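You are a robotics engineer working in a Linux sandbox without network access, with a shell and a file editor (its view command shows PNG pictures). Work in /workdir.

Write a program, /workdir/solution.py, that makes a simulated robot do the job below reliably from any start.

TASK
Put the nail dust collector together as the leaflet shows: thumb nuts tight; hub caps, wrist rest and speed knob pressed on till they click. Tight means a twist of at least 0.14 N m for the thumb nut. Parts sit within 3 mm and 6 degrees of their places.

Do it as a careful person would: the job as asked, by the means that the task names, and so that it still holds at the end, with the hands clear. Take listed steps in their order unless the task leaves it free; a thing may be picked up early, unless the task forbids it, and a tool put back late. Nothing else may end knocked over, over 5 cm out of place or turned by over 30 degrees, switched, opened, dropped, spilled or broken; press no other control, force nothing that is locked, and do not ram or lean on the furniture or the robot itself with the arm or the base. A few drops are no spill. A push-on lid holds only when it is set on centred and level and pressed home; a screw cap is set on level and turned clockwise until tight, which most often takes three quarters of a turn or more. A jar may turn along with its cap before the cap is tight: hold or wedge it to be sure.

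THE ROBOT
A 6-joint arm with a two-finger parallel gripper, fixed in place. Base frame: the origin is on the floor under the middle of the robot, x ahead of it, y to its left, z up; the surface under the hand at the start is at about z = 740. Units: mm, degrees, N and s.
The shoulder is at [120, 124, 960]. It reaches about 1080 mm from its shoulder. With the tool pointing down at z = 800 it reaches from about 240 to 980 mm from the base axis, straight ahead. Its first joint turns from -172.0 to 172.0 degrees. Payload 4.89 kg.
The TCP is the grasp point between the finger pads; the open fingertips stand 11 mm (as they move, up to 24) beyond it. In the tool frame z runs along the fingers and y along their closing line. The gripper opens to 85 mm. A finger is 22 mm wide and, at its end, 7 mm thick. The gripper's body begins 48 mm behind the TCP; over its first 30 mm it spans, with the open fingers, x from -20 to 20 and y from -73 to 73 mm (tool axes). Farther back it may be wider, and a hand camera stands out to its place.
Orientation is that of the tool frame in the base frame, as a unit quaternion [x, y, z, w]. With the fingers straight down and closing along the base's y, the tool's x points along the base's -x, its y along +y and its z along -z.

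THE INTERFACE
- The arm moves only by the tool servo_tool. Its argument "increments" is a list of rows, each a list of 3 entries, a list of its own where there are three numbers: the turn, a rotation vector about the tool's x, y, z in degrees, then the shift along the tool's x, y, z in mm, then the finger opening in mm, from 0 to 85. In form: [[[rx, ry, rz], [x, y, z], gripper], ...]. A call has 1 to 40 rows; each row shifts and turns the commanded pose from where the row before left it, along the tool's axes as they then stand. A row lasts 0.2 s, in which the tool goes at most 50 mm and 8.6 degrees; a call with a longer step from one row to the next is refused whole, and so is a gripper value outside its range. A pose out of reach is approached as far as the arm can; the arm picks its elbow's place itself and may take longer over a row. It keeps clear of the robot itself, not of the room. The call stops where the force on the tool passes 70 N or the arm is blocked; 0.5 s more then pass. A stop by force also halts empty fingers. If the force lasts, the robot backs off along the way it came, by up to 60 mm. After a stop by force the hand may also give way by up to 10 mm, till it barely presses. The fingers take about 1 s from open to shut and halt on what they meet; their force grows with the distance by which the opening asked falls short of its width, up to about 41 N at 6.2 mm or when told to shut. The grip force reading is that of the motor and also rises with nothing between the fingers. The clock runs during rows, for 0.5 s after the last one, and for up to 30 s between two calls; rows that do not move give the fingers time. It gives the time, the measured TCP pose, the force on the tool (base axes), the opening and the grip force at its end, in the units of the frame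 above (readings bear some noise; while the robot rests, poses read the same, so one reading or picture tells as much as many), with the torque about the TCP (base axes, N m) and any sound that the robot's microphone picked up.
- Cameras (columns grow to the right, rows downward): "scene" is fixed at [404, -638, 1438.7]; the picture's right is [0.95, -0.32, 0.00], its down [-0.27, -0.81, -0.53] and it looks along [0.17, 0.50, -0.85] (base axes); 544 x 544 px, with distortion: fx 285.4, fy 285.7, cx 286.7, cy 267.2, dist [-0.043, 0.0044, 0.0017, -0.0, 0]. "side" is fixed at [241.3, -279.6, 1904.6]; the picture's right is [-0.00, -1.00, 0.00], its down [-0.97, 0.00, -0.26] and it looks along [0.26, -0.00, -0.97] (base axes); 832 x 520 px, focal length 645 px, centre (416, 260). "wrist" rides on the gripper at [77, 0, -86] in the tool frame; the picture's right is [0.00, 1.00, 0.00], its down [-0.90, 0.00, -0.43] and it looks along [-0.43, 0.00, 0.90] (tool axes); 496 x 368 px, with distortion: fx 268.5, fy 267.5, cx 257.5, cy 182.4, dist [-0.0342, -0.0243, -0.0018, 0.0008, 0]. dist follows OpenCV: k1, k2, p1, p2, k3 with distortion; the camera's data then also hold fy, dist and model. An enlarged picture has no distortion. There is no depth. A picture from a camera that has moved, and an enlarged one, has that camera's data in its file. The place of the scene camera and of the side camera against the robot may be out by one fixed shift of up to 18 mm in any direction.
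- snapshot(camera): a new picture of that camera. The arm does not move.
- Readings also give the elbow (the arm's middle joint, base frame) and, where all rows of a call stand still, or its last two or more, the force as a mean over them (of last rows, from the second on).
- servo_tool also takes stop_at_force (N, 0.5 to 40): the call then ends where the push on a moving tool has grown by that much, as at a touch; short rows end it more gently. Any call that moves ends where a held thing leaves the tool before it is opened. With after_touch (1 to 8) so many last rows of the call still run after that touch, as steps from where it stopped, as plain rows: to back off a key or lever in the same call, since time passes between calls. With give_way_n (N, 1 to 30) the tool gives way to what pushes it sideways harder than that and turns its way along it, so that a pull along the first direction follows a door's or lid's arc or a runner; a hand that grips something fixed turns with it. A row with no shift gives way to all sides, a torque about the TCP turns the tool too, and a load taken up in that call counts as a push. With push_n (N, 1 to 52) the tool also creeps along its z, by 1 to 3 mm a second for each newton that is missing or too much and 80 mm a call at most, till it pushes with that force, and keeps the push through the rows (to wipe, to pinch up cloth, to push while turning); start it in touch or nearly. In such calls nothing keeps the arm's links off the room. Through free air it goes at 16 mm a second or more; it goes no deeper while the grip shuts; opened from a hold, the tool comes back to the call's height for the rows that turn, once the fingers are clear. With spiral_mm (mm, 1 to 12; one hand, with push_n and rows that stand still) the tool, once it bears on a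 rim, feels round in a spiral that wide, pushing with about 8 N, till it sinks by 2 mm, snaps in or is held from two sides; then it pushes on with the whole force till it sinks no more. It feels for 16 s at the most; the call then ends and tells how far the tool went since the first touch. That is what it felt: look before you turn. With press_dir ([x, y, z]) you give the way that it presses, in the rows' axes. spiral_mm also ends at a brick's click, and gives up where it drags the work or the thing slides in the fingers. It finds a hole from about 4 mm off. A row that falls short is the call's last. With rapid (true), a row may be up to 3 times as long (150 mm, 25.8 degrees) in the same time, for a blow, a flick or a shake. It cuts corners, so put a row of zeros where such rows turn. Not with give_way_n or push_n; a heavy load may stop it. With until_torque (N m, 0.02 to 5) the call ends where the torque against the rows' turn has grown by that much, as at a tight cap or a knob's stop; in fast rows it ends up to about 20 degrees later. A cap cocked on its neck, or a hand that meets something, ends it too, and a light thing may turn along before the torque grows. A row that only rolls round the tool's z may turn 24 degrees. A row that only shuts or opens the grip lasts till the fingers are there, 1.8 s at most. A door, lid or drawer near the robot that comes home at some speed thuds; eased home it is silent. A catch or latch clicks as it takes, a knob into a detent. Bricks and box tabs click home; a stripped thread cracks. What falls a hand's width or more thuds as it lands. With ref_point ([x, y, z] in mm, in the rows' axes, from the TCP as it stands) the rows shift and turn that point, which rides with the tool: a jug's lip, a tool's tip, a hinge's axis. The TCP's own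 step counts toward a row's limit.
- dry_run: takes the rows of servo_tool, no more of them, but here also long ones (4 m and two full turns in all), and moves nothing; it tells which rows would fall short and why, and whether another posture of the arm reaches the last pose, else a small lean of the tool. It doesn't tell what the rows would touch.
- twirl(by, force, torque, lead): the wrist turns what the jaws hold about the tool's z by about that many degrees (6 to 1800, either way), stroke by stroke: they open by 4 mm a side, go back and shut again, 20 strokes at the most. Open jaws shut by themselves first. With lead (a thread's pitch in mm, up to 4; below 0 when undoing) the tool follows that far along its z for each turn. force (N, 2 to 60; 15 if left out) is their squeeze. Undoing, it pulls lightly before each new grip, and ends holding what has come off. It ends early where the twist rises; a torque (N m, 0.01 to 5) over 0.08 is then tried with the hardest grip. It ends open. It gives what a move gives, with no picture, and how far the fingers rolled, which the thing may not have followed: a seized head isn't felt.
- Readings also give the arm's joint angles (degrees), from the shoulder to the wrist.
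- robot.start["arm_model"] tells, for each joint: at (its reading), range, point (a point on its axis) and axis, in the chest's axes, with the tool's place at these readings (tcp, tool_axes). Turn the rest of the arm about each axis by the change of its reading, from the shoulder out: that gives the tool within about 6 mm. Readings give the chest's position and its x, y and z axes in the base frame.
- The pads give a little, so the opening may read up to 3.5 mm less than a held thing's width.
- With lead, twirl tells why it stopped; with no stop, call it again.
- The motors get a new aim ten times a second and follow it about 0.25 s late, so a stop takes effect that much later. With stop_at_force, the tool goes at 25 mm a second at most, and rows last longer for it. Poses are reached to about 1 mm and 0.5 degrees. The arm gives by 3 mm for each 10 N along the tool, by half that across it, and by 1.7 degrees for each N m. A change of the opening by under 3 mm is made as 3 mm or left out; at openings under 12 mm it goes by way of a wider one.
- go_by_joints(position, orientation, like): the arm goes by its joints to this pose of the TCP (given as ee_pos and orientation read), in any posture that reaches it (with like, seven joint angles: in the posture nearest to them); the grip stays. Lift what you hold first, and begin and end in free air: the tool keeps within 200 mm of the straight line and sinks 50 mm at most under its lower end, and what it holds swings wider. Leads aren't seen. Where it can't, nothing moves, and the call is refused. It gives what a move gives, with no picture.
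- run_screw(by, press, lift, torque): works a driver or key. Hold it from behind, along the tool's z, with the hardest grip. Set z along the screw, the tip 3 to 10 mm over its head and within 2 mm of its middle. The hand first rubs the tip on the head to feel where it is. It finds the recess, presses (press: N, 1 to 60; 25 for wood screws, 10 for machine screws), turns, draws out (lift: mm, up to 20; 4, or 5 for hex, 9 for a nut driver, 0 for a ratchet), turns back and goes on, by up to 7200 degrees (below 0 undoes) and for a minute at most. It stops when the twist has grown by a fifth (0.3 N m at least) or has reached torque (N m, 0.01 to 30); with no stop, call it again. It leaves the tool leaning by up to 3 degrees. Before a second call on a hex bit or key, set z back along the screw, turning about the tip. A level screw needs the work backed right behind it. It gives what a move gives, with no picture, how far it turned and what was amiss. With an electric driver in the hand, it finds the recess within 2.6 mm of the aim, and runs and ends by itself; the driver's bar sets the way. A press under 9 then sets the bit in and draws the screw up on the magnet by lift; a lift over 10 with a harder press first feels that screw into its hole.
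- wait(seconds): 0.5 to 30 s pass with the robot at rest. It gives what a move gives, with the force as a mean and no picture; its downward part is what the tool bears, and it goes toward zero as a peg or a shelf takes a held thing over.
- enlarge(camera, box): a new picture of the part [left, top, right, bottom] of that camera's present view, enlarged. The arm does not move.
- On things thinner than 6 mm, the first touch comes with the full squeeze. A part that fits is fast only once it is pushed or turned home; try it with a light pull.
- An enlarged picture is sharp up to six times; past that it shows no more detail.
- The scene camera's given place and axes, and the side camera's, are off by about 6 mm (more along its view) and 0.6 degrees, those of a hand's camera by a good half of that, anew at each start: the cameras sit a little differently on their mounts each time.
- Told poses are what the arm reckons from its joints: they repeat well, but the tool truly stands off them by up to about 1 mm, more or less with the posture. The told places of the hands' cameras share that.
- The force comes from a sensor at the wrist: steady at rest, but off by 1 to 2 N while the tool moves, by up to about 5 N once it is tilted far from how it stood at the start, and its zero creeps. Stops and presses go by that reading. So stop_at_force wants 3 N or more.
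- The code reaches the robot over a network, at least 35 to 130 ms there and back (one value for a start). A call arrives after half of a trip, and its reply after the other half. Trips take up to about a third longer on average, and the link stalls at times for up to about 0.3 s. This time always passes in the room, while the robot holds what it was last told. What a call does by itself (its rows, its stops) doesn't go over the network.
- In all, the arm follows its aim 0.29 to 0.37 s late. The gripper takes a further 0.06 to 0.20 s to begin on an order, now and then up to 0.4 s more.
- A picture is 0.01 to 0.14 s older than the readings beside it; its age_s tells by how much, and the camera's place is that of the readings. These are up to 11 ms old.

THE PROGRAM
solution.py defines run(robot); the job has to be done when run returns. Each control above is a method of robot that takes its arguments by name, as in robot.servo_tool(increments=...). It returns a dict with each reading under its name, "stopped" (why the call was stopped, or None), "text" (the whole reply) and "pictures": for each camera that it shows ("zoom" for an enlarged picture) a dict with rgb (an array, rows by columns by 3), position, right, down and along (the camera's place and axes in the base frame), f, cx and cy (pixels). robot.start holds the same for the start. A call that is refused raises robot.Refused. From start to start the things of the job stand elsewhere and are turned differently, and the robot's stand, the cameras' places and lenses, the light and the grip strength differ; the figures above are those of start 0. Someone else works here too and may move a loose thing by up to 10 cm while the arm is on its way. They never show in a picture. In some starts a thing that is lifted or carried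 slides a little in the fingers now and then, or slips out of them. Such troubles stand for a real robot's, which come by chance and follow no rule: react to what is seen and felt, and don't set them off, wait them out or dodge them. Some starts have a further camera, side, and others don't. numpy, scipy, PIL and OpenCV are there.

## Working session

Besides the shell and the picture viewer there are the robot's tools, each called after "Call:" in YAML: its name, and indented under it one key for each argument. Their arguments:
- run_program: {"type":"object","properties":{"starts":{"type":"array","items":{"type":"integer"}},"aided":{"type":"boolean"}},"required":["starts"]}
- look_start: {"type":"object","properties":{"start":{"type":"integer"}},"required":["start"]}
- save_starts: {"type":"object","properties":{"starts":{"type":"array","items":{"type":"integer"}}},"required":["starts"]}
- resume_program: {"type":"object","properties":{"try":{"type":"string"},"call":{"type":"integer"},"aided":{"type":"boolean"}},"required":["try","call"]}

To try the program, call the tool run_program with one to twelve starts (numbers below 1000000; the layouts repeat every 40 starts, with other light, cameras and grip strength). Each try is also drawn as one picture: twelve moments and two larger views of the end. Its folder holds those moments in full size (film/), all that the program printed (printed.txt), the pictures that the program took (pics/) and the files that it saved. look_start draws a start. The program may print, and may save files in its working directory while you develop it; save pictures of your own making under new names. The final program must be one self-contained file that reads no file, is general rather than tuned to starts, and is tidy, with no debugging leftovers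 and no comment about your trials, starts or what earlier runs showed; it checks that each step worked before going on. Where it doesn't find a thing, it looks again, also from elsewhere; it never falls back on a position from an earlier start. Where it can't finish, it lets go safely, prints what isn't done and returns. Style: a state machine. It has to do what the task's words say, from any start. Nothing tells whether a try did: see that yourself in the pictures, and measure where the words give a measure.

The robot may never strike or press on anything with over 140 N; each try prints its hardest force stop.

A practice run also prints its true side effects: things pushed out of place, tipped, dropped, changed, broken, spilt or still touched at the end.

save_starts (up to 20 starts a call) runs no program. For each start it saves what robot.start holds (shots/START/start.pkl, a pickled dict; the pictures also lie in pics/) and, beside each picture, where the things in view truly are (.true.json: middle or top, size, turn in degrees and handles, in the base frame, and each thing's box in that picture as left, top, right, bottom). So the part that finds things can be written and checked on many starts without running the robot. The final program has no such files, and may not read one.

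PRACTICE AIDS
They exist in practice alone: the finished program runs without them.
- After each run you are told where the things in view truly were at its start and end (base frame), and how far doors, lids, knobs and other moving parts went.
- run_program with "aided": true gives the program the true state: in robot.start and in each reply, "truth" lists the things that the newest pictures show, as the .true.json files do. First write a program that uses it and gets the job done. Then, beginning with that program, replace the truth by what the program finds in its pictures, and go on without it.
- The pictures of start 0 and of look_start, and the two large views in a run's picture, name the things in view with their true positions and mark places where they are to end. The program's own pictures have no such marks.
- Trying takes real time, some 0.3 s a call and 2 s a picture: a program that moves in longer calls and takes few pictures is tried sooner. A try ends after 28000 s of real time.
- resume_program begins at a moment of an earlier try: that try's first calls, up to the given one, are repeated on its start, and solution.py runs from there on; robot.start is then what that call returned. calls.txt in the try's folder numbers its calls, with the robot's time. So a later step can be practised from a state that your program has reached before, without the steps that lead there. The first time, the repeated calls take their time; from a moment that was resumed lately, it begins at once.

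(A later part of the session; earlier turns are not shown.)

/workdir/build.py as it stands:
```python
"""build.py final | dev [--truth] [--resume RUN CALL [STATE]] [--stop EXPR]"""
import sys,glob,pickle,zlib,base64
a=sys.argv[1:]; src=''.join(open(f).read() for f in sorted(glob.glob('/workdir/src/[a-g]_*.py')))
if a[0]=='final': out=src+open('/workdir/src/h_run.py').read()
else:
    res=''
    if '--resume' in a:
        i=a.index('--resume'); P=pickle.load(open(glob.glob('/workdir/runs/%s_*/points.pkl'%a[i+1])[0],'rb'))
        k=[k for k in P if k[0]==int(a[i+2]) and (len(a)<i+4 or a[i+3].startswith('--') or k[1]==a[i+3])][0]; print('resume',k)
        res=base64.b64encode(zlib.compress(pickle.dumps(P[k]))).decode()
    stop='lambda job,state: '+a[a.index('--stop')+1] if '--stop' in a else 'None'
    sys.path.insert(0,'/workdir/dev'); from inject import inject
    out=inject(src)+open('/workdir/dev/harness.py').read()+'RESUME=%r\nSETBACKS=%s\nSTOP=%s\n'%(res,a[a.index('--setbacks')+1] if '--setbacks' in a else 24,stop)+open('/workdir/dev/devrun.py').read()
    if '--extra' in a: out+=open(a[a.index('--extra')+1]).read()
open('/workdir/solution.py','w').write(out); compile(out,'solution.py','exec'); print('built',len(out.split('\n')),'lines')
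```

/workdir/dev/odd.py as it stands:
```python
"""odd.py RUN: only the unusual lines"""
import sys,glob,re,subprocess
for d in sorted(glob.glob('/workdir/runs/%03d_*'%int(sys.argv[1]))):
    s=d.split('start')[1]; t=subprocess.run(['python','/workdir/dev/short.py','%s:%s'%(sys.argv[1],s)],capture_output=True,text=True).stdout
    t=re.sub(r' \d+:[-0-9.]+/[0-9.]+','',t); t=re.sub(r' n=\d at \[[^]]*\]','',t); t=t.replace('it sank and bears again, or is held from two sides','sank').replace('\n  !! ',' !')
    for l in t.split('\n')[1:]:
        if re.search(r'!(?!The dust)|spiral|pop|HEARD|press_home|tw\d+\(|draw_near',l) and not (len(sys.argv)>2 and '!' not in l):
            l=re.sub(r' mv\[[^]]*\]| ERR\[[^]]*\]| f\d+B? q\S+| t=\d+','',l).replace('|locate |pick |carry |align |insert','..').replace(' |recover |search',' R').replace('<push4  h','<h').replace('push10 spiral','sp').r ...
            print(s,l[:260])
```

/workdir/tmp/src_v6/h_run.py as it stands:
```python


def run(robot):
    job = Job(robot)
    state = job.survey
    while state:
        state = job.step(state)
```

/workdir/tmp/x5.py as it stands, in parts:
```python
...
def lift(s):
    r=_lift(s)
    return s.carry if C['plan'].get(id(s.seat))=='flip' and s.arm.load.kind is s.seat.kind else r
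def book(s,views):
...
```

Call:
run_program:
  starts: [84,85,86,87,88,89,90,91,92,93,94,95]
  aided: true

```text
start 84: the program ran to its end; ended at 1506 s after 430 calls; force stops 0; side effects: none; picture: runs/029_start84/film.png
truly, at the start (base frame, mm): dust collector base middle [604.0, -260.0, 794.0], turned -90.0 degrees; fan motor middle [377.0, -363.0, 766.0], turned 169.0 degrees; fan rotor middle [611.0, -499.0, 749.0], turned -59.0 degrees; fan motor middle [443.0, -324.0, 766.0], turned 17.0 degrees; fan rotor middle [504.0, -620.0, 749.0], turned -89.0 degrees; fan duct middle [736.0, 54.0, 781.0], turned 94.0 degrees; pleated filter middle [581.0, 49.0, 751.0], turned -64.0 degrees; grille middle [792.0, -627.0, 748.0], turned 83.0 degrees; hub cap middle [789.0, -400.0, 746.0], turned 117.0 degrees; hub cap middle [517.0, -464.0, 746.0], turned 4.0 degrees; thumb nut middle [746.0, -262.0, 746.0], turned -64.0 degrees; thumb nut middle [639.0, -87.0, 746.0], turned 71.0 degrees; thumb nut middle [767.0, -445.0, 746.0], turned 59.0 degrees; thumb nut middle [758.0, -350.0, 746.0], turned -13.0 degrees; wrist rest middle [402.0, -42.0, 767.0], turned -77.0 degrees; speed knob middle [452.0, -266.0, 748.0], turned 165.0 degrees
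truly, at the end (base frame, mm): dust collector base middle [602.0, -261.0, 794.0], turned -91.0 degrees; fan motor middle [628.0, -307.0, 778.0], turned 179.0 degrees; fan rotor middle [628.0, -308.0, 787.0], turned -52.0 degrees; fan motor middle [630.0, -216.0, 778.0], turned 89.0 degrees; fan rotor middle [630.0, -216.0, 787.0], turned -57.0 degrees; fan duct middle [629.0, -261.0, 793.0], turned 89.0 degrees; pleated filter middle [628.0, -261.0, 823.0], turned -91.0 degrees; grille middle [629.0, -262.0, 843.0], turned 89.0 degrees; hub cap middle [630.0, -216.0, 803.0], turned 114.0 degrees; hub cap middle [628.0, -307.0, 803.0], turned 20.0 degrees; thumb nut middle [598.0, -152.0, 844.0], turned -90.0 degrees; thumb nut middle [659.0, -371.0, 844.0], turned -20.0 degrees; thumb nut middle [595.0, -370.0, 844.0], turned -5.0 degrees; thumb nut middle [662.0, -153.0, 844.0], turned -32.0 degrees; wrist rest middle [541.0, -235.0, 801.0], turned -91.0 degrees; speed knob middle [540.0, -348.0, 782.0], turned -172.0 degrees
END #430 report left 0 setbacks 1

start 85: the program ran to its end; ended at 1470 s after 391 calls; force stops 0; side effects: none; picture: runs/029_start85/film.png
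truly, at the start (base frame, mm): dust collector base middle [663.0, -378.0, 794.0], turned -83.0 degrees; fan motor middle [519.0, -276.0, 766.0], turned 163.0 degrees; fan rotor middle [598.0, -650.0, 749.0], turned 179.0 degrees; fan motor middle [489.0, -481.0, 766.0], turned -91.0 degrees; fan rotor middle [486.0, -618.0, 749.0], turned -170.0 degrees; fan duct middle [732.0, -72.0, 781.0], turned -95.0 degrees; pleated filter middle [595.0, -117.0, 751.0], turned -80.0 degrees; grille middle [744.0, -688.0, 748.0], turned 95.0 degrees; hub cap middle [448.0, -535.0, 746.0], turned -150.0 degrees; hub cap middle [446.0, -369.0, 746.0], turned -15.0 degrees; thumb nut middle [499.0, -344.0, 746.0], turned 176.0 degrees; thumb nut middle [855.0, -244.0, 746.0], turned 167.0 degrees; thumb nut middle [560.0, -579.0, 746.0], turned -57.0 degrees; thumb nut middle [816.0, -446.0, 746.0], turned -173.0 degrees; wrist rest middle [480.0, -109.0, 767.0], turned -98.0 degrees; speed knob middle [499.0, -775.0, 748.0], turned 68.0 degrees
truly, at the end (base frame, mm): dust collector base middle [663.0, -378.0, 794.0], turned -83.0 degrees; fan motor middle [695.0, -421.0, 778.0], turned -173.0 degrees; fan rotor middle [685.0, -330.0, 787.0], turned -168.0 degrees; fan motor middle [685.0, -330.0, 778.0], turned -83.0 degrees; fan rotor middle [695.0, -421.0, 787.0], turned -146.0 degrees; fan duct middle [690.0, -375.0, 793.0], turned -84.0 degrees; pleated filter middle [690.0, -375.0, 823.0], turned -84.0 degrees; grille middle [691.0, -376.0, 843.0], turned -83.0 degrees; hub cap middle [685.0, -330.0, 803.0], turned -130.0 degrees; hub cap middle [695.0, -421.0, 803.0], turned 4.0 degrees; thumb nut middle [734.0, -480.0, 844.0], turned -101.0 degrees; thumb nut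 middle [710.0, -263.0, 844.0], turned 21.0 degrees; thumb nut middle [646.0, -271.0, 844.0], turned -173.0 degrees; thumb nut middle [671.0, -487.0, 844.0], turned -97.0 degrees; wrist rest middle [600.0, -361.0, 801.0], turned -83.0 degrees; speed knob middle [613.0, -473.0, 782.0], turned 149.0 degrees
END #391 report left 0 setbacks 0

start 86: the program ran to its end; ended at 1697 s after 479 calls; force stops 0; side effects: none; picture: runs/029_start86/film.png
truly, at the start (base frame, mm): dust collector base middle [696.0, -386.0, 794.0], turned -93.0 degrees; fan motor middle [498.0, -495.0, 766.0], turned 138.0 degrees; fan rotor middle [662.0, -565.0, 749.0], turned -90.0 degrees; fan motor middle [557.0, -350.0, 766.0], turned -60.0 degrees; fan rotor middle [593.0, -750.0, 749.0], turned 139.0 degrees; fan duct middle [833.0, -40.0, 781.0], turned -107.0 degrees; pleated filter middle [673.0, -95.0, 751.0], turned 75.0 degrees; grille middle [791.0, -698.0, 748.0], turned -92.0 degrees; hub cap middle [539.0, -261.0, 746.0], turned -94.0 degrees; hub cap middle [836.0, -454.0, 746.0], turned 129.0 degrees; thumb nut middle [828.0, -358.0, 746.0], turned -42.0 degrees; thumb nut middle [501.0, -386.0, 746.0], turned 114.0 degrees; thumb nut middle [840.0, -181.0, 746.0], turned 140.0 degrees; thumb nut middle [524.0, -590.0, 746.0], turned -112.0 degrees; wrist rest middle [536.0, -75.0, 767.0], turned 94.0 degrees; speed knob middle [579.0, -579.0, 748.0], turned 70.0 degrees
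truly, at the end (base frame, mm): dust collector base middle [695.0, -386.0, 794.0], turned -93.0 degrees; fan motor middle [724.0, -341.0, 778.0], turned 177.0 degrees; fan rotor middle [721.0, -433.0, 787.0], turned -74.0 degrees; fan motor middle [720.0, -433.0, 778.0], turned -3.0 degrees; fan rotor middle [725.0, -342.0, 787.0], turned 153.0 degrees; fan duct middle [722.0, -387.0, 793.0], turned -93.0 degrees; pleated filter middle [723.0, -387.0, 823.0], turned 87.0 degrees; grille middle [723.0, -387.0, 843.0], turned 88.0 degrees; hub cap middle [720.0, -433.0, 803.0], turned -99.0 degrees; hub cap middle [724.0, -341.0, 803.0], turned 126.0 degrees; thumb nut middle [685.0, -494.0, 844.0], turned -92.0 degrees; thumb nut middle [749.0, -497.0, 844.0], turned 70.0 degrees; thumb nut middle [759.0, -279.0, 844.0], turned 109.0 degrees; thumb nut middle [695.0, -277.0, 844.0], turned -114.0 degrees; wrist rest middle [635.0, -358.0, 801.0], turned 87.0 degrees; speed knob middle [630.0, -471.0, 782.0], turned 96.0 degrees
END #479 report left 0 setbacks 4

start 87: the program ran to its end; ended at 1388 s after 381 calls; force stops 0; side effects: none; picture: runs/029_start87/film.png
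truly, at the start (base frame, mm): dust collector base middle [598.0, -243.0, 794.0], turned -90.0 degrees; fan motor middle [687.0, -44.0, 766.0], turned -45.0 degrees; fan rotor middle [578.0, -464.0, 749.0], turned -87.0 degrees; fan motor middle [435.0, -242.0, 766.0], turned 123.0 degrees; fan rotor middle [438.0, -593.0, 749.0], turned 7.0 degrees; fan duct middle [814.0, 102.0, 781.0], turned -111.0 degrees; pleated filter middle [558.0, 14.0, 751.0], turned -73.0 degrees; grille middle [698.0, -579.0, 748.0], turned -87.0 degrees; hub cap middle [437.0, -450.0, 746.0], turned 134.0 degrees; hub cap middle [786.0, -476.0, 746.0], turned -47.0 degrees; thumb nut middle [803.0, -57.0, 746.0], turned 31.0 degrees; thumb nut middle [784.0, -259.0, 746.0], turned -50.0 degrees; thumb nut middle [775.0, -379.0, 746.0], turned -5.0 degrees; thumb nut middle [462.0, -311.0, 746.0], turned -94.0 degrees; wrist rest middle [419.0, -80.0, 767.0], turned 106.0 degrees; speed knob middle [543.0, -547.0, 748.0], turned -11.0 degrees
truly, at the end (base frame, mm): dust collector base middle [598.0, -243.0, 794.0], turned -90.0 degrees; fan motor middle [625.0, -197.0, 778.0], turned -90.0 degrees; fan rotor middle [625.0, -288.0, 787.0], turned -68.0 degrees; fan motor middle [625.0, -288.0, 778.0], turned -180.0 degrees; fan rotor middle [624.0, -197.0, 787.0], turned 46.0 degrees; fan duct middle [625.0, -242.0, 793.0], turned -90.0 degrees; pleated filter middle [626.0, -242.0, 823.0], turned -90.0 degrees; grille middle [626.0, -242.0, 843.0], turned -90.0 degrees; hub cap middle [625.0, -288.0, 803.0], turned 166.0 degrees; hub cap middle [625.0, -197.0, 803.0], turned -29.0 degrees; thumb nut middle [593.0, -134.0, 844.0], turned -9.0 degrees; thumb nut middle [657.0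, -134.0, 844.0], turned -90.0 degrees; thumb nut middle [593.0, -352.0, 844.0], turned -50.0 degrees; thumb nut middle [657.0, -352.0, 844.0], turned -133.0 degrees; wrist rest middle [537.0, -218.0, 801.0], turned 90.0 degrees; speed knob middle [537.0, -331.0, 782.0], turned -50.0 degrees
END #381 report left 0 setbacks 0

start 88: the program ran to its end; ended at 1651 s after 485 calls; force stops 0; side effects: none; picture: runs/029_start88/film.png
truly, at the start (base frame, mm): dust collector base middle [604.0, -410.0, 794.0], turned -90.0 degrees; fan motor middle [409.0, -218.0, 766.0], turned -39.0 degrees; fan rotor middle [545.0, -622.0, 749.0], turned 38.0 degrees; fan motor middle [409.0, -492.0, 766.0], turned 21.0 degrees; fan rotor middle [433.0, -770.0, 749.0], turned 99.0 degrees; fan duct middle [693.0, -145.0, 781.0], turned -88.0 degrees; pleated filter middle [562.0, -169.0, 751.0], turned -85.0 degrees; grille middle [696.0, -801.0, 748.0], turned 80.0 degrees; hub cap middle [442.0, -650.0, 746.0], turned -91.0 degrees; hub cap middle [451.0, -592.0, 746.0], turned 70.0 degrees; thumb nut middle [731.0, -345.0, 746.0], turned 159.0 degrees; thumb nut middle [780.0, -187.0, 746.0], turned 111.0 degrees; thumb nut middle [764.0, -412.0, 746.0], turned 52.0 degrees; thumb nut middle [652.0, -575.0, 746.0], turned 158.0 degrees; wrist rest middle [418.0, -52.0, 767.0], turned 72.0 degrees; speed knob middle [579.0, -841.0, 748.0], turned 170.0 degrees
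truly, at the end (base frame, mm): dust collector base middle [604.0, -410.0, 794.0], turned -90.0 degrees; fan rotor middle [631.0, -456.0, 787.0], turned 53.0 degrees; fan motor middle [631.0, -364.0, 778.0], turned 1.0 degrees; fan rotor middle [630.0, -364.0, 787.0], turned 134.0 degrees; fan duct middle [631.0, -410.0, 793.0], turned -90.0 degrees; pleated filter middle [631.0, -409.0, 823.0], turned -90.0 degrees; grille middle [632.0, -409.0, 843.0], turned -90.0 degrees; hub cap middle [631.0, -364.0, 803.0], turned -57.0 degrees; hub cap middle [631.0, -456.0, 803.0], turned 81.0 degrees; thumb nut middle [598.0, -301.0, 844.0], turned 106.0 degrees; thumb nut middle [664.0, -518.0, 844.0], turned 24.0 degrees; thumb nut middle [662.0, -300.0, 844.0], turned 9.0 degrees; thumb nut middle [600.0, -519.0, 844.0], turned 67.0 degrees; wrist rest middle [543.0, -385.0, 801.0], turned 91.0 degrees; speed knob middle [544.0, -498.0, 782.0], turned 125.0 degrees; leaflet middle [931.0, -420.0, 873.0], turned -91.0 degrees
END #485 report left 0 setbacks 1

start 89: the program ran to its end; ended at 1500 s after 417 calls; force stops 0; side effects: none; picture: runs/029_start89/film.png
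truly, at the start (base frame, mm): dust collector base middle [682.0, -284.0, 794.0], turned -88.0 degrees; fan motor middle [562.0, -9.0, 766.0], turned 164.0 degrees; fan rotor middle [659.0, -506.0, 749.0], turned -62.0 degrees; fan motor middle [871.0, -301.0, 766.0], turned 14.0 degrees; fan rotor middle [654.0, -682.0, 749.0], turned -26.0 degrees; fan duct middle [851.0, 65.0, 781.0], turned 160.0 degrees; pleated filter middle [664.0, 22.0, 751.0], turned -90.0 degrees; grille middle [872.0, -633.0, 748.0], turned 55.0 degrees; hub cap middle [556.0, -122.0, 746.0], turned 43.0 degrees; hub cap middle [483.0, -290.0, 746.0], turned -155.0 degrees; thumb nut middle [863.0, -437.0, 746.0], turned -151.0 degrees; thumb nut middle [756.0, -111.0, 746.0], turned 81.0 degrees; thumb nut middle [813.0, -115.0, 746.0], turned 82.0 degrees; thumb nut middle [871.0, -236.0, 746.0], turned -143.0 degrees; wrist rest middle [492.0, -91.0, 767.0], turned -88.0 degrees; speed knob middle [526.0, -295.0, 748.0], turned -95.0 degrees
truly, at the end (base frame, mm): dust collector base middle [682.0, -284.0, 794.0], turned -88.0 degrees; fan motor middle [711.0, -329.0, 778.0], turned -179.0 degrees; fan rotor middle [710.0, -329.0, 787.0], turned -47.0 degrees; fan motor middle [708.0, -237.0, 778.0], turned 2.0 degrees; fan rotor middle [708.0, -238.0, 787.0], turned -4.0 degrees; fan duct middle [709.0, -283.0, 793.0], turned 92.0 degrees; pleated filter middle [709.0, -283.0, 823.0], turned -88.0 degrees; grille middle [710.0, -284.0, 843.0], turned -88.0 degrees; hub cap middle [711.0, -329.0, 803.0], turned 28.0 degrees; hub cap middle [708.0, -237.0, 803.0], turned -142.0 degrees; thumb nut middle [681.0, -393.0, 844.0], turned 163.0 degrees; thumb nut middle [745.0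, -391.0, 844.0], turned 10.0 degrees; thumb nut middle [674.0, -175.0, 844.0], turned 43.0 degrees; thumb nut middle [738.0, -173.0, 844.0], turned -173.0 degrees; wrist rest middle [621.0, -261.0, 801.0], turned -88.0 degrees; speed knob middle [624.0, -374.0, 782.0], turned -97.0 degrees
END #417 report left 0 setbacks 1

start 90: the program ran to its end; ended at 1413 s after 403 calls; force stops 0; side effects: none; picture: runs/029_start90/film.png
truly, at the start (base frame, mm): dust collector base middle [673.0, -466.0, 794.0], turned -86.0 degrees; fan motor middle [835.0, -404.0, 766.0], turned -97.0 degrees; fan rotor middle [454.0, -526.0, 749.0], turned 93.0 degrees; fan motor middle [465.0, -367.0, 766.0], turned 127.0 degrees; fan rotor middle [488.0, -635.0, 749.0], turned 84.0 degrees; fan duct middle [791.0, -90.0, 781.0], turned 8.0 degrees; pleated filter middle [609.0, -136.0, 751.0], turned -94.0 degrees; grille middle [691.0, -788.0, 748.0], turned -77.0 degrees; hub cap middle [569.0, -652.0, 746.0], turned 144.0 degrees; hub cap middle [515.0, -808.0, 746.0], turned 76.0 degrees; thumb nut middle [786.0, -196.0, 746.0], turned 147.0 degrees; thumb nut middle [549.0, -339.0, 746.0], turned -99.0 degrees; thumb nut middle [685.0, -270.0, 746.0], turned -59.0 degrees; thumb nut middle [795.0, -750.0, 746.0], turned -82.0 degrees; wrist rest middle [478.0, -214.0, 767.0], turned -78.0 degrees; speed knob middle [452.0, -732.0, 748.0], turned 102.0 degrees
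truly, at the end (base frame, mm): dust collector base middle [674.0, -466.0, 794.0], turned -86.0 degrees; fan motor middle [698.0, -419.0, 778.0], turned -86.0 degrees; fan rotor middle [704.0, -510.0, 787.0], turned 104.0 degrees; fan motor middle [704.0, -510.0, 778.0], turned -176.0 degrees; fan rotor middle [698.0, -418.0, 787.0], turned 108.0 degrees; fan duct middle [701.0, -465.0, 793.0], turned -86.0 degrees; pleated filter middle [702.0, -465.0, 823.0], turned -86.0 degrees; grille middle [701.0, -465.0, 843.0], turned -86.0 degrees; hub cap middle [704.0, -510.0, 803.0], turned 162.0 degrees; hub cap middle [698.0, -419.0, 803.0], turned 95.0 degrees; thumb nut middle [725.0, -354.0, 844.0], turned 93.0 degrees; thumb nut middle [740.0, -571.0, 844.0], turned -154.0 degrees; thumb nut middle [661.0, -358.0, 844.0], turned -97.0 degrees; thumb nut middle [676.0, -575.0, 844.0], turned -81.0 degrees; wrist rest middle [611.0, -445.0, 801.0], turned -86.0 degrees; speed knob middle [619.0, -558.0, 782.0], turned -169.0 degrees
END #403 report left 0 setbacks 0

start 91: the program ran to its end; ended at 1407 s after 385 calls; force stops 0; side effects: none; picture: runs/029_start91/film.png
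truly, at the start (base frame, mm): dust collector base middle [614.0, -302.0, 794.0], turned -94.0 degrees; fan motor middle [464.0, -546.0, 766.0], turned -81.0 degrees; fan rotor middle [559.0, -509.0, 749.0], turned -87.0 degrees; fan motor middle [673.0, -475.0, 766.0], turned -162.0 degrees; fan rotor middle [485.0, -704.0, 749.0], turned 28.0 degrees; fan duct middle [733.0, -23.0, 781.0], turned -66.0 degrees; pleated filter middle [581.0, -20.0, 751.0], turned -91.0 degrees; grille middle [820.0, -675.0, 748.0], turned -161.0 degrees; hub cap middle [668.0, -537.0, 746.0], turned 155.0 degrees; hub cap middle [463.0, -607.0, 746.0], turned 16.0 degrees; thumb nut middle [459.0, -193.0, 746.0], turned -40.0 degrees; thumb nut middle [791.0, -358.0, 746.0], turned 23.0 degrees; thumb nut middle [799.0, -429.0, 746.0], turned 121.0 degrees; thumb nut middle [645.0, -591.0, 746.0], turned 74.0 degrees; wrist rest middle [410.0, -36.0, 767.0], turned -77.0 degrees; speed knob middle [389.0, -307.0, 748.0], turned 18.0 degrees
truly, at the end (base frame, mm): dust collector base middle [614.0, -302.0, 794.0], turned -94.0 degrees; fan motor middle [638.0, -350.0, 778.0], turned -4.0 degrees; fan rotor middle [638.0, -350.0, 787.0], turned -75.0 degrees; fan motor middle [644.0, -259.0, 778.0], turned -94.0 degrees; fan rotor middle [644.0, -259.0, 787.0], turned 64.0 degrees; fan duct middle [641.0, -304.0, 793.0], turned -94.0 degrees; pleated filter middle [642.0, -304.0, 823.0], turned -94.0 degrees; grille middle [642.0, -305.0, 843.0], turned -94.0 degrees; hub cap middle [644.0, -259.0, 803.0], turned 166.0 degrees; hub cap middle [638.0, -350.0, 803.0], turned 46.0 degrees; thumb nut middle [665.0, -415.0, 844.0], turned 25.0 degrees; thumb nut middle [617.0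, -193.0, 844.0], turned 132.0 degrees; thumb nut middle [601.0, -411.0, 844.0], turned -172.0 degrees; thumb nut middle [680.0, -198.0, 844.0], turned -52.0 degrees; wrist rest middle [555.0, -273.0, 801.0], turned -94.0 degrees; speed knob middle [547.0, -386.0, 782.0], turned 74.0 degrees
END #385 report left 0 setbacks 0

start 92: the program ran to its end; ended at 1421 s after 392 calls; force stops 0; side effects: none; picture: runs/029_start92/film.png
truly, at the start (base frame, mm): dust collector base middle [618.0, -242.0, 794.0], turned -76.0 degrees; fan motor middle [397.0, -432.0, 766.0], turned 164.0 degrees; fan rotor middle [457.0, -577.0, 749.0], turned -101.0 degrees; fan motor middle [421.0, -259.0, 766.0], turned 86.0 degrees; fan rotor middle [490.0, -470.0, 749.0], turned -163.0 degrees; fan duct middle [756.0, 78.0, 781.0], turned 110.0 degrees; pleated filter middle [549.0, 22.0, 751.0], turned -71.0 degrees; grille middle [748.0, -573.0, 748.0], turned -92.0 degrees; hub cap middle [370.0, -66.0, 746.0], turned 166.0 degrees; hub cap middle [625.0, -449.0, 746.0], turned -159.0 degrees; thumb nut middle [791.0, -79.0, 746.0], turned -18.0 degrees; thumb nut middle [687.0, -411.0, 746.0], turned -87.0 degrees; thumb nut middle [472.0, -180.0, 746.0], turned 57.0 degrees; thumb nut middle [471.0, -394.0, 746.0], turned 8.0 degrees; wrist rest middle [429.0, -18.0, 767.0], turned -87.0 degrees; speed knob middle [542.0, -659.0, 748.0], turned -168.0 degrees
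truly, at the end (base frame, mm): dust collector base middle [617.0, -239.0, 794.0], turned -76.0 degrees; fan motor middle [631.0, -188.0, 778.0], turned -166.0 degrees; fan rotor middle [631.0, -188.0, 787.0], turned -72.0 degrees; fan motor middle [654.0, -277.0, 778.0], turned 104.0 degrees; fan rotor middle [654.0, -277.0, 787.0], turned -139.0 degrees; fan duct middle [643.0, -232.0, 793.0], turned 104.0 degrees; pleated filter middle [643.0, -232.0, 823.0], turned -76.0 degrees; grille middle [643.0, -233.0, 843.0], turned -76.0 degrees; hub cap middle [654.0, -277.0, 803.0], turned 162.0 degrees; hub cap middle [631.0, -188.0, 803.0], turned -147.0 degrees; thumb nut middle [647.0, -119.0, 844.0], turned -63.0 degrees; thumb nut middle [638.0, -346.0, 844.0], turned -55.0 degrees; thumb nut middle [700.0, -330.0, 844.0], turned -3.0 degrees; thumb nut middle [585.0, -134.0, 844.0], turned 11.0 degrees; wrist rest middle [551.0, -230.0, 801.0], turned -76.0 degrees; speed knob middle [579.0, -339.0, 782.0], turned -113.0 degrees
END #392 report left 0 setbacks 1

start 93: the program ran to its end; ended at 1477 s after 408 calls; force stops 0; side effects: none; picture: runs/029_start93/film.png
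truly, at the start (base frame, mm): dust collector base middle [762.0, -295.0, 794.0], turned -81.0 degrees; fan motor middle [609.0, -136.0, 766.0], turned 121.0 degrees; fan rotor middle [557.0, -605.0, 749.0], turned -92.0 degrees; fan motor middle [726.0, -477.0, 766.0], turned -81.0 degrees; fan rotor middle [684.0, -684.0, 749.0], turned 7.0 degrees; fan duct middle [869.0, 57.0, 781.0], turned -134.0 degrees; pleated filter middle [702.0, -45.0, 751.0], turned -90.0 degrees; grille middle [855.0, -595.0, 748.0], turned -70.0 degrees; hub cap middle [583.0, -375.0, 746.0], turned -5.0 degrees; hub cap middle [734.0, -554.0, 746.0], turned 59.0 degrees; thumb nut middle [863.0, -87.0, 746.0], turned 175.0 degrees; thumb nut middle [593.0, -291.0, 746.0], turned 86.0 degrees; thumb nut middle [933.0, -427.0, 746.0], turned 172.0 degrees; thumb nut middle [946.0, -162.0, 746.0], turned 121.0 degrees; wrist rest middle [567.0, 5.0, 767.0], turned 49.0 degrees; speed knob middle [556.0, -436.0, 748.0], turned -49.0 degrees
truly, at the end (base frame, mm): dust collector base middle [762.0, -293.0, 794.0], turned -81.0 degrees; fan motor middle [797.0, -334.0, 778.0], turned 99.0 degrees; fan rotor middle [797.0, -334.0, 787.0], turned -63.0 degrees; fan motor middle [782.0, -244.0, 778.0], turned -81.0 degrees; fan rotor middle [783.0, -244.0, 787.0], turned 25.0 degrees; fan duct middle [790.0, -289.0, 793.0], turned -81.0 degrees; pleated filter middle [790.0, -289.0, 823.0], turned -81.0 degrees; grille middle [789.0, -288.0, 843.0], turned -81.0 degrees; hub cap middle [797.0, -334.0, 803.0], turned 2.0 degrees; hub cap middle [782.0, -244.0, 803.0], turned 83.0 degrees; thumb nut middle [741.0, -186.0, 844.0], turned 127.0 degrees; thumb nut middle [838.0, -392.0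, 844.0], turned 36.0 degrees; thumb nut middle [804.0, -176.0, 844.0], turned -2.0 degrees; thumb nut middle [774.0, -402.0, 844.0], turned 67.0 degrees; wrist rest middle [698.0, -278.0, 801.0], turned 99.0 degrees; speed knob middle [716.0, -390.0, 782.0], turned -43.0 degrees
END #408 report left 0 setbacks 0

start 94: the program ran to its end; ended at 1520 s after 430 calls; force stops 0; side effects: none; picture: runs/029_start94/film.png
truly, at the start (base frame, mm): dust collector base middle [626.0, -367.0, 794.0], turned -96.0 degrees; fan motor middle [478.0, -451.0, 766.0], turned -7.0 degrees; fan rotor middle [456.0, -674.0, 749.0], turned 111.0 degrees; fan motor middle [402.0, -305.0, 766.0], turned 14.0 degrees; fan rotor middle [573.0, -668.0, 749.0], turned -100.0 degrees; fan duct middle [705.0, -87.0, 781.0], turned -85.0 degrees; pleated filter middle [531.0, -97.0, 751.0], turned -88.0 degrees; grille middle [768.0, -746.0, 748.0], turned 168.0 degrees; hub cap middle [570.0, -545.0, 746.0], turned -59.0 degrees; hub cap middle [388.0, -456.0, 746.0], turned 64.0 degrees; thumb nut middle [799.0, -144.0, 746.0], turned 82.0 degrees; thumb nut middle [760.0, -276.0, 746.0], turned 131.0 degrees; thumb nut middle [472.0, -554.0, 746.0], turned -150.0 degrees; thumb nut middle [668.0, -536.0, 746.0], turned 18.0 degrees; wrist rest middle [430.0, -30.0, 767.0], turned 84.0 degrees; speed knob middle [408.0, -393.0, 748.0], turned -78.0 degrees
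truly, at the end (base frame, mm): dust collector base middle [626.0, -367.0, 794.0], turned -96.0 degrees; fan motor middle [657.0, -324.0, 778.0], turned -6.0 degrees; fan rotor middle [648.0, -416.0, 787.0], turned 122.0 degrees; fan motor middle [648.0, -416.0, 778.0], turned -6.0 degrees; fan rotor middle [657.0, -325.0, 787.0], turned -77.0 degrees; fan duct middle [653.0, -370.0, 793.0], turned -96.0 degrees; pleated filter middle [652.0, -370.0, 823.0], turned -96.0 degrees; grille middle [653.0, -371.0, 843.0], turned -96.0 degrees; hub cap middle [657.0, -324.0, 803.0], turned -33.0 degrees; hub cap middle [648.0, -416.0, 803.0], turned 89.0 degrees; thumb nut middle [632.0, -258.0, 844.0], turned 26.0 degrees; thumb nut middle [696.0, -265.0, 844.0], turned 100.0 degrees; thumb nut middle [673.0, -482.0, 844.0], turned 174.0 degrees; thumb nut middle [609.0, -475.0, 844.0], turned -19.0 degrees; wrist rest middle [568.0, -336.0, 801.0], turned 84.0 degrees; speed knob middle [556.0, -448.0, 782.0], turned 2.0 degrees
END #430 report left 0 setbacks 1

start 95: the program ran to its end; ended at 1407 s after 387 calls; force stops 0; side effects: none; picture: runs/029_start95/film.png
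truly, at the start (base frame, mm): dust collector base middle [670.0, -323.0, 794.0], turned -180.0 degrees; fan motor middle [563.0, -178.0, 766.0], turned -43.0 degrees; fan rotor middle [621.0, -511.0, 749.0], turned -88.0 degrees; fan motor middle [528.0, -460.0, 766.0], turned -27.0 degrees; fan rotor middle [475.0, -621.0, 749.0], turned 94.0 degrees; fan duct middle [718.0, -44.0, 781.0], turned -93.0 degrees; pleated filter middle [602.0, -45.0, 751.0], turned -90.0 degrees; grille middle [749.0, -570.0, 748.0], turned -97.0 degrees; hub cap middle [459.0, -440.0, 746.0], turned 164.0 degrees; hub cap middle [481.0, -305.0, 746.0], turned 28.0 degrees; thumb nut middle [836.0, -73.0, 746.0], turned 0.0 degrees; thumb nut middle [827.0, -365.0, 746.0], turned -171.0 degrees; thumb nut middle [827.0, -123.0, 746.0], turned 151.0 degrees; thumb nut middle [482.0, -251.0, 746.0], turned 82.0 degrees; wrist rest middle [496.0, -22.0, 767.0], turned -102.0 degrees; speed knob middle [471.0, -544.0, 748.0], turned 148.0 degrees
truly, at the end (base frame, mm): dust collector base middle [669.0, -323.0, 794.0], turned 180.0 degrees; fan motor middle [624.0, -350.0, 778.0], turned -90.0 degrees; fan rotor middle [715.0, -351.0, 787.0], turned -72.0 degrees; fan motor middle [715.0, -351.0, 778.0], turned 0.0 degrees; fan rotor middle [624.0, -350.0, 787.0], turned 119.0 degrees; fan duct middle [669.0, -351.0, 793.0], turned 0.0 degrees; pleated filter middle [669.0, -352.0, 823.0], turned 180.0 degrees; grille middle [668.0, -350.0, 843.0], turned -180.0 degrees; hub cap middle [715.0, -351.0, 803.0], turned -164.0 degrees; hub cap middle [624.0, -350.0, 803.0], turned 42.0 degrees; thumb nut middle [778.0, -382.0, 844.0], turned -50.0 degrees; thumb nut middle [560.0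, -318.0, 844.0], turned 143.0 degrees; thumb nut middle [778.0, -318.0, 844.0], turned 110.0 degrees; thumb nut middle [560.0, -382.0, 844.0], turned 19.0 degrees; wrist rest middle [694.0, -262.0, 801.0], turned 180.0 degrees; speed knob middle [581.0, -262.0, 782.0], turned 172.0 degrees
END #387 report left 0 setbacks 0
```

```bash
cd /workdir && python dev/odd.py 29 | cut -c1-220
```

```text
84 #206 thumb nut |locate |pick |lift |carry |align |insert <h6.7> <sp sank h4.4> <h4.3> |screw height 4.3 tw750 tw750 |release |check
84 #265 thumb nut |locate |pick !pick: the fingers didn't close on the thumb nut R st3/3 !settle0 thumb nut -> tilt 0 z -0 true tilt 0 err [-0.3 -0.4 0.5] 9s
84 #310 thumb nut |locate |pick |lift |carry |align |insert <h8.4> <sp  h3.3> <h3.3> |screw height 3.3 tw750 tw750 |release |check
85 #138 fan duct |locate |pick |lift |carry |align |insert <h3.5> <sp sank h-0.1> <h-0.1> |release height -0.1 |check
85 #207 thumb nut |locate |pick |lift |carry |align |insert <h8.4> <sp sank h3.8> <h3.8> |screw height 3.8 tw750 tw750 |release |check
85 #266 thumb nut |locate |pick |lift |carry |align |insert <h8.9> <sp sank h4.2> <h4.1> |screw height 4.1 tw750 tw750 |release |check
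85 #344 speed knob |locate |pick |lift |carry |align |insert <h9.7> <push10  h9.6> <h9.5> <sp sank h1.8> <h1.8> |press height 1.8 <push30  h-2.9 snap> <h-2.9> |release height -2.9 |check
86 #56 fan motor |locate |pick !pick: the fingers didn't close on the fan motor R st14/14 !settle0 fan motor -> tilt 0 z 0 true tilt 0 err [ 0.7 -1. 0. ] 19s
86 #89 fan motor |locate |pick |lift |carry |align |insert <h6.8> <sp  h0.3> <h0.4> |release height 0.4 |check
86 #145 hub cap |locate |pick |lift |carry |align |insert <h5.9> <push10  h5.8> <h5.7> <sp  h2.4> <h3.2> |press height 3.2 <push30  h-1.5 snap> <h-1.3> |release height -1.3 |check
86 #190 fan duct |locate |pick |lift |carry |align |insert <h6.6> <sp  h6.5> <h6.5> |release height 0.0 |check
86 #229 grille |locate |pick |lift |set_down lean 35 <the held thing left the tool h64.8 thud> !set_down: the grille slipped out of the fingers R st7/7 !settle1 grille -> tilt 0 z 0 true tilt 0 err [0.6 0.5 0. ] 12s
86 #265 grille |locate |pick |lift |set_down lean 8 !set_down: there is no clear way for the arm |recover |set_down lean 8 !set_down: there is no clear way for the arm |recover |set_down lean 8 <h-89.1>
86 #298 thumb nut |locate |pick |lift |carry |align |insert <h8.2> <sp sank h3.4> <h3.4> |screw height 3.4 tw750 tw750 |release |check
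86 #319 thumb nut |locate |pick |lift |carry |align |insert <h7.9> <sp sank h3.5> <h3.5> |screw height 3.5 tw750 tw750 |release |check
86 #340 thumb nut |locate |pick |lift |carry |align |insert <h9.1> <sp sank h4.4> <h4.3> |screw height 4.3 tw750 tw750 |release |check
86 #361 thumb nut |locate |pick |lift |carry |align |insert <h7.7> <sp sank h3.9> <h3.8> |screw height 3.8 tw750 tw750 |release |check
87 #142 fan duct |locate |pick |lift |carry |align |insert <h4.5> <sp sank h0.0> <h-0.1> |release height -0.1 |check
87 #162 filter |locate |pick |lift |carry |align |insert <h21.9> <sp sank h-0.8> <h-0.8> |release height -0.8 |check
87 #200 thumb nut |locate |pick |lift |carry |align |insert <h8.5> <sp sank h3.5> <h3.5> |screw height 3.5 tw750 tw750 |release |check
87 #221 thumb nut |locate |pick |lift |carry |align |insert <h8.3> <sp sank h3.8> <h3.8> |screw height 3.8 tw750 tw750 |release |check
88 #50 fan motor |locate |pick |lift |carry <the held thing left the tool h80.3> !carry: the fan motor slipped out of the fingers R st14/15 !settle0 fan motor -> tilt 98 z 0 true tilt 97 err [-0.8 0. -0.4] 24s
88 #86 fan motor |locate |pick |lift |set_down lean 60 <h-8.4> |search st15/15 !settle1 fan motor -> tilt 0 z 0 true tilt 0 err [0.8 0.6 0. ] 9s
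88 #302 thumb nut |locate |pick |lift |carry |align |insert <h8.1> <sp sank h3.6> <h3.6> |screw height 3.6 tw750 tw750 |release |check
88 #456 wrist rest |revisit |press_home <h> <push30  h snap> <h>
89 #62 fan rotor |locate |pick !pick: the fingers didn't close on the fan rotor R st13/13 !settle0 fan rotor -> tilt 0 z -0 true tilt 0 err [ 0.3 -0.8 0. ] 31s
89 #240 thumb nut |locate |pick |lift |carry |align |insert <h8.1> <sp sank h3.7> <h3.7> |screw height 3.7 tw750 tw750 |release |check
90 #162 fan duct |locate |pick |lift |carry |align |insert <h4.2> <sp sank h0.1> <h-0.0> |release height -0.0 |check
91 #62 fan rotor |locate |pick |lift |carry |align |insert <h22.9> <sp sank h-1.1> <h-1.1> |release height -1.1 |check
91 #140 fan duct |locate |pick |lift |carry |align |insert <h3.4> <sp sank h-1.0> <h-1.0> |release height -1.0 |check
92 #138 fan duct |locate |pick |lift |carry |align |insert <h3.1> <sp sank h0.5> <h0.3> |release height 0.3 |check
92 #194 thumb nut |locate |pick |lift |carry |align |insert <h9.7> <sp sank h4.4> <h4.4> |screw height 4.4 tw750 tw750 |release |check
92 #234 thumb nut |locate |pick |lift |carry |align |insert <h8.1> <sp sank h3.7> <h3.7> |screw height 3.7 tw750 tw750 |release |check
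92 #353 wrist rest |locate |pick |lift |carry |align |insert <h10.3> <push10  h1.1> <h1.3> |press height 1.3 <push30  h-0.0 snap> <h-0.0> |release height -0.0 |check !check: the wrist rest doesn't sit in its place R
93 #162 fan duct |locate |pick |lift |carry |align |insert <h3.3> <sp sank h-0.4> <h-0.5> |release height -0.5 |check
93 #212 grille |locate |pick |lift |carry |align |insert <h5.1> <sp  h-2.8> <h-2.7> |release height -1.3 |check
93 #233 thumb nut |locate |pick |lift |carry |align |insert <h8.1> <sp sank h3.5> <h3.5> |screw height 3.5 tw750 tw750 |release |check
94 #26 fan motor |locate |pick !pick: the fingers didn't close on the fan motor R st15/15 !settle0 fan motor -> tilt 0 z 0 true tilt 0 err [ 0.8 -0.1 0. ] 12s
94 #143 hub cap |locate |pick |lift |carry |align |insert <h6.3> <push10  h6.1> <h6.0> <sp sank h0.9> <h0.9> |press height 0.9 <push30  h-3.9 snap> <h-3.8> |release height -3.8 |check
94 #235 grille |locate |pick |lift |carry |align |insert <h12.6> <sp sank h-1.3> <h-1.3> |release height -1.3 |check
95 #152 fan duct |locate |pick |lift |carry |align |insert <h3.1> <sp  h-0.8> <h-0.8> |release height -0.8 |check
95 #227 thumb nut |locate |pick |lift |carry |align |insert <h7.8> <sp sank h3.5> <h3.5> |screw height 3.5 tw750 tw750 |release |check
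```

```bash
cd /workdir && awk '/^#265 /{f=1} /^#298 /{f=0} f' runs/029_start86/log.txt | cut -c1-210 | head -40; echo; awk '/^#353 /{f=1} f' runs/029_start92/log.txt | cut -c1-210 | sed -n 8,50p; echo; awk '/^#43[0-9] /{f=1} f' runs/029_start88/log.txt | grep -v "^   fit" | cut -c1-190 | sed -n 1,40p
```

```text
#265 choose grille t=594 real=762  
#265 locate grille t=594 real=762  
   fit74 grille (756.9 -634.8 740.0 yaw -95.3 tilt 0.0) q=0.74 moved [ 1.3  0.4 -0.  -0.   0.   0.6] err [ 0.9 -0.8 -0. ] yaw 0.7 truetilt 0 0.26s
#269 pick grille t=613 real=773  
   #270 servo_tool {'stop_at_force': 6} z=770.2 F=[0.9, 0.3, 0.2] T=[-0.06, 0.14, 0.0] gap=30.5 stop= {}
   fit75 grille (756.3 -636.3 740.0 yaw -94.9 tilt 0.0) q=0.71 moved [ 1.5 -0.5  0.  -0.  -0.   0.4] err [ 1.3 -1.3  0. ] yaw 0.1 truetilt 0 0.16s
   fit76 grille (756.3 -636.2 740.0 yaw -94.9 tilt 0.0) q=0.74 moved [ 1.5 -0.5  0.  -0.  -0.   0.4] err [ 1.3 -1.2  0. ] yaw 0.1 truetilt 0 0.05s
#272 lift grille t=617 real=778  
#273 set_down grille t=620 real=780  lean 8
set_down: there is no clear way for the arm
#273 recover grille t=620 real=781  
#274 set_down grille t=623 real=785  lean 8
set_down: there is no clear way for the arm
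#274 recover grille t=623 real=786  
#275 set_down grille t=626 real=789  lean 8
   #278 servo_tool {'stop_at_force': 4} z=776.2 F=[0.4, 0.3, -1.1] T=[-0.07, 0.05, 0.01] gap=12.0 stop=row 11: TOUCH {'h': -89.1}
#280 choose grille t=646 real=810  
#280 locate grille t=646 real=810  
   fit77 grille (740.8 -120.9 740.0 yaw -154.9 tilt 0.0) q=0.99 moved [-0.9  1.1 -0.   0.  -0.  -0.1] err [-0.2  0.1 -0. ] yaw 0.1 truetilt 0 0.24s
#284 pick grille t=651 real=814  
   #285 servo_tool {'stop_at_force': 6} z=769.0 F=[0.1, 0.5, -0.5] T=[-0.11, 0.02, 0.02] gap=30.5 stop= {}
   fit78 grille (740.8 -120.6 740.0 yaw -154.9 tilt 0.0) q=0.77 moved [-0.2 -0.2 -0.   0.  -0.   0.1] err [0.8 0.4 0. ] yaw 0.1 truetilt 0 0.24s
   fit79 grille (740.8 -120.6 740.0 yaw -154.9 tilt 0.0) q=0.78 moved [-0.2 -0.2 -0.   0.  -0.   0.1] err [0.8 0.4 0. ] yaw 0.1 truetilt 0 0.07s
#287 lift grille t=656 real=818  
#288 carry grille t=658 real=820  
#289 align grille t=664 real=827  
   fit80 grille (725.5 -387.8 895.6 yaw 87.8 tilt 0.5) q=0.97 moved [-0.5 -0.6 -0.1 -0.1  0.2 -0.1] err [ 0.5  0.3 -0.4] yaw -0.2 truetilt 0 0.27s
   fit81 base (695.8 -386.4 740.2 yaw -92.2 tilt 0.0) q=0.97 moved [-0.1  0.1 -0.   0.  -0.   0.1] err [-0.2 -0.4  0.2] yaw -0.2 truetilt 0 0.46s
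#291 insert grille t=664 real=830  
   #293 servo_tool {'stop_at_force': 5} z=882.3 F=[0.2, 1.3, -1.2] T=[-0.22, 0.04, 0.03] gap=12.0 stop= {'h': 18.1}
   #294 servo_tool {'stop_at_force': 5} z=864.0 F=[-0.1, 0.6, -0.5] T=[-0.21, -0.12, 0.06] gap=12.0 stop=row 15: TOUCH {'h': -0.2}
#294 release grille t=673 real=838 height -0.2 
#296 check grille t=676 real=840  
   fit82 base (695.9 -386.5 740.2 yaw -92.2 tilt 0.0) q=0.93 moved [ 0.1  0.1 -0.   0.   0.  -0. ] err [-0.1 -0.5  0.2] yaw -0.2 truetilt 0 0.59s
   fit83 grille (724.0 -387.3 834.2 yaw 87.7 tilt 0.2) q=0.85 moved [ 0.2 -1.1 -1.  -0.1  0.2 -0.1] err [ 1.  -0.3 -0.8] yaw -0.3 truetilt 0 0.10s

#361 carry wrist rest t=1360 real=1610  
#362 align wrist rest t=1364 real=1613  
   fit121 wrist rest (550.8 -231.7 863.4 yaw 105.1 tilt 0.2) q=0.97 moved [-0.2 -0.1 -0.1 -0.  -0.1 -0.1] err [-0.2  0.3  0.4] yaw 0.1 truetilt 0 0.35s
#364 insert wrist rest t=1364 real=1615  
   #366 servo_tool {'stop_at_force': 5} z=852.0 F=[1.0, 0.2, -0.9] T=[-0.05, 0.14, 0.01] gap=44.8 stop= {'h': 16.5}
   #367 servo_tool {'stop_at_force': 5} z=845.8 F=[1.4, -0.5, -1.0] T=[-0.01, 0.02, 0.02] gap=44.8 stop=row 6: TOUCH {'h': 10.3}
   #368 servo_tool {'push_n': 10} z=836.6 F=[1.7, -0.6, 10.9] T=[0.11, 0.16, -0.08] gap=44.8 stop= {'h': 1.1}
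   #369 servo_tool {'push_n': 4} z=836.8 F=[3.1, -1.7, 3.8] T=[0.09, 0.07, -0.11] gap=44.8 stop= {'h': 1.3}
#369 press wrist rest t=1375 real=1625 height 1.3 
   #371 servo_tool {'push_n': 30} z=835.5 F=[2.8, 3.1, 28.0] T=[0.17, 0.23, -0.15] gap=44.8 stop= {'heard': 'snap', 'h': -0.0}
   #372 servo_tool {'push_n': 4} z=835.5 F=[6.8, -0.4, 3.3] T=[-0.01, -0.01, -0.14] gap=44.8 stop= {'h': -0.0}
#372 release wrist rest t=1381 real=1632 height -0.0 
#374 check wrist rest t=1386 real=1638  
   fit122 wrist rest (551.0 -231.9 773.3 yaw 104.5 tilt 1.0) q=0.71 moved [ 0.4 -0.2 -0.9  0.3 -1.  -0.7] err [ 0.3 -2.4 -0.7] yaw 0.5 truetilt 0 0.22s
   fit123 wrist rest (550.3 -228.9 773.1 yaw 104.5 tilt 1.0) q=0.97 moved [ 3.5 -0.3 -1.1  0.3 -1.  -0.7] err [-0.5  0.7 -0.9] yaw 0.5 truetilt 0 0.08s
check: the wrist rest doesn't sit in its place
#376 recover wrist rest t=1386 real=1639  
#378 search wrist rest t=1390 real=1641  
#391 choose  t=1415 real=1656  
#391 finish  t=1415 real=1656  
#392 report  t=1421 real=1658  
The dust collector is put together.

#433 tighten speed knob t=1546 real=1680  
   #434 servo_tool {'stop_at_force': 6} z=866.1 F=[-0.8, 0.0, -0.4] T=[-0.01, -0.1, 0.02] gap=38.2 stop= {}
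   #435 twirl {'by': 750, 'force': 20, 'torque': 0.2, 'lead': 0.8} z=866.2 F=[-0.6, 0.2, -0.4] T=[-0.04, -0.05, 0.01] gap=30.4 stop=the twist at the wrist rose to the torque asked for {'fing
#436 choose speed knob t=1563 real=1693  
#436 locate speed knob t=1563 real=1693  
#440 pick speed knob t=1570 real=1696  
   #441 servo_tool {'stop_at_force': 6} z=767.1 F=[0.0, -0.4, 0.2] T=[0.04, 0.04, 0.01] gap=44.5 stop= {}
#443 lift speed knob t=1574 real=1699  
#444 carry speed knob t=1576 real=1700  
#445 align speed knob t=1580 real=1702  
#447 insert speed knob t=1580 real=1704  
   #449 servo_tool {'stop_at_force': 5} z=816.5 F=[-0.3, -0.3, -0.3] T=[0.03, 0.0, 0.03] gap=26.1 stop= {'h': 15.4}
   #450 servo_tool {'stop_at_force': 5} z=802.8 F=[0.4, -0.2, -0.4] T=[-0.05, 0.07, 0.0] gap=25.7 stop=row 12: TOUCH {'h': 1.7}
#450 press speed knob t=1586 real=1709 height 1.7 
   #451 servo_tool {'push_n': 30} z=797.8 F=[-3.8, 5.9, 30.3] T=[0.08, 0.15, 0.01] gap=25.0 stop= {'h': -3.3}
   #452 servo_tool {'push_n': 4} z=798.0 F=[0.8, -1.0, 3.0] T=[-0.07, 0.04, 0.02] gap=24.6 stop= {'h': -3.1}
#452 release speed knob t=1591 real=1715 height -3.1 
#454 check speed knob t=1594 real=1718  
#456 choose wrist rest t=1594 real=1720  
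#456 revisit wrist rest t=1594 real=1720  
#460 press_home wrist rest t=1600 real=1724  
   #461 servo_tool {'stop_at_force': 5} z=815.8 F=[-0.5, -0.2, 0.6] T=[0.01, -0.04, 0.0] gap=0.0 stop=row 12: TOUCH {}
   #462 servo_tool {'push_n': 30} z=814.5 F=[-5.4, 7.4, 29.6] T=[0.14, 0.05, -0.02] gap=0.0 stop= {'heard': 'snap'}
   #463 servo_tool {'push_n': 4} z=814.7 F=[-1.4, 1.4, 4.6] T=[-0.03, -0.09, 0.01] gap=0.0 stop= {}
#464 choose wrist rest t=1609 real=1732  
#464 locate wrist rest t=1609 real=1732  
#468 pick wrist rest t=1617 real=1736  
   #469 servo_tool {'stop_at_force': 6} z=801.5 F=[0.3, 0.2, -0.3] T=[-0.02, 0.08, 0.02] gap=62.8 stop= {}
#471 lift wrist rest t=1624 real=1739  
#472 carry wrist rest t=1626 real=1741  
#473 align wrist rest t=1630 real=1743  
#475 insert wrist rest t=1630 real=1745  
   #477 servo_tool {'stop_at_force': 5} z=852.3 F=[-0.5, 0.2, -1.2] T=[-0.03, -0.04, 0.0] gap=44.9 stop= {'h': 16.8}
   #478 servo_tool {'stop_at_force': 5} z=837.2 F=[0.5, -0.4, 0.2] T=[0.02, 0.11, 0.01] gap=44.9 stop=row 14: TOUCH {'h': 1.7}
#478 press wrist rest t=1639 real=1751 height 1.7 
   #479 servo_tool {'push_n': 30} z=835.8 F=[-4.4, 6.5, 29.4] T=[0.12, 0.26, 0.02] gap=44.9 stop= {'heard': 'snap', 'h': 0.3}
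   #480 servo_tool {'push_n': 4} z=835.8 F=[-0.4, 1.2, 4.5] T=[-0.04, 0.07, 0.03] gap=44.9 stop= {'h': 0.3}
#480 release wrist rest t=1644 real=1756 height 0.3 
#482 check wrist rest t=1648 real=1761  
#484 choose  t=1648 real=1762  
```

```bash
cd /workdir && for r in 019 020 021 023 025 026; do for d in runs/${r}_start*; do [ -f $d/log.txt ] && echo "${d#runs/} $(grep -h '^CHAOS' $d/log.txt | sed -e 's/CHAOS //' -e 's/fan //' -e 's/thumb //' -e 's/speed //' -e 's/wrist //' -e 's/hub //' | tr '\n' ',') $(grep -c 'DEV ABORT' $d/log.txt)"; done; done | cut -c1-230; grep -h "slipped out" runs/0{15,16,17,18,22,29}_start*/log.txt runs/024_start*/printed.txt 2>/dev/null | sort | uniq -c
```

```text
020_start10 side motor,SKIP motor,flip knob,late rest, 0
020_start2 late motor,late rotor,flip cap, 0
020_start4 side motor,late rotor,flip cap,flip knob,SKIP knob,late rest,SKIP rest, 0
020_start8 late motor,late rotor,flip cap,flip knob,late rest, 0
021_start1 late duct,late filter, 1
021_start11 carry duct,late filter,carry grille,carry nut,late nut,base knob, 0
021_start16 carry duct, 1
021_start18 late duct,late filter,carry grille,late nut,carry nut,base knob, 0
021_start3 late duct,late filter,carry grille,carry nut,late nut,base knob, 0
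021_start5 carry duct,carry filter,late grille,carry nut,late nut,base knob, 0
021_start6 late duct, 1
021_start9 late duct,SKIP duct,base knob, 0
023_start20 late motor,late rotor,late cap, 1
023_start24 late motor,late rotor,late cap,late cap, 1
023_start27 late motor,late rotor,late cap, 1
023_start28 late motor,late rotor,late cap,late cap,late knob, 1
023_start31 late motor,late rotor,late cap, 1
023_start34 late motor,late rotor,late cap, 1
023_start37 late motor, 1
023_start39 late motor,late rotor,late cap, 1
025_start13 late cap, 1
025_start20 late cap,late cap, 1
025_start24 late cap,late cap, 1
025_start27 late cap,late cap, 1
025_start31 late cap, 1
025_start34 late cap, 1
025_start37 late cap, 1
025_start39 late cap, 1
026_start20 late cap,late cap,flip rest,SKIP rest, 0
026_start24 late cap,late cap,flip rest, 0
026_start31 late cap,late cap,flip rest,SKIP rest, 0
026_start34 late cap,late cap,flip rest, 0
026_start37 late cap,late cap,flip rest, 0
026_start39 late cap,late cap,flip rest,SKIP rest, 0
      1 carry: the fan duct slipped out of the fingers
      2 carry: the fan motor slipped out of the fingers
      4 carry: the fan rotor slipped out of the fingers
      1 carry: the filter slipped out of the fingers
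      2 carry: the grille slipped out of the fingers
      1 carry: the hub cap slipped out of the fingers
      2 carry: the speed knob slipped out of the fingers
      1 pick: the fan motor slipped out of the fingers
      1 pick: the speed knob slipped out of the fingers
      1 pick: the wrist rest slipped out of the fingers
      2 set_down: the grille slipped out of the fingers
```

```bash
cd /workdir && sed -i "s/return s.carry if C\['plan'\].get(id(s.seat))=='flip' and s.arm.load.kind is s.seat.kind else r/return s.carry if C['plan'].get(id(s.seat))=='flip' and s.arm.load.kind is s.seat.kind and s.part.is_upright else r/" tmp/chaos.py && (cat tmp/chaos.py; echo "PLAN=lambda rng:[(6,'late'),(7,'late'),(8,'late'),(14,'late')]"; echo "REAL=1500") > tmp/x5.py; python build.py dev --extra tmp/x5.py
```

```text
built 2145 lines
```

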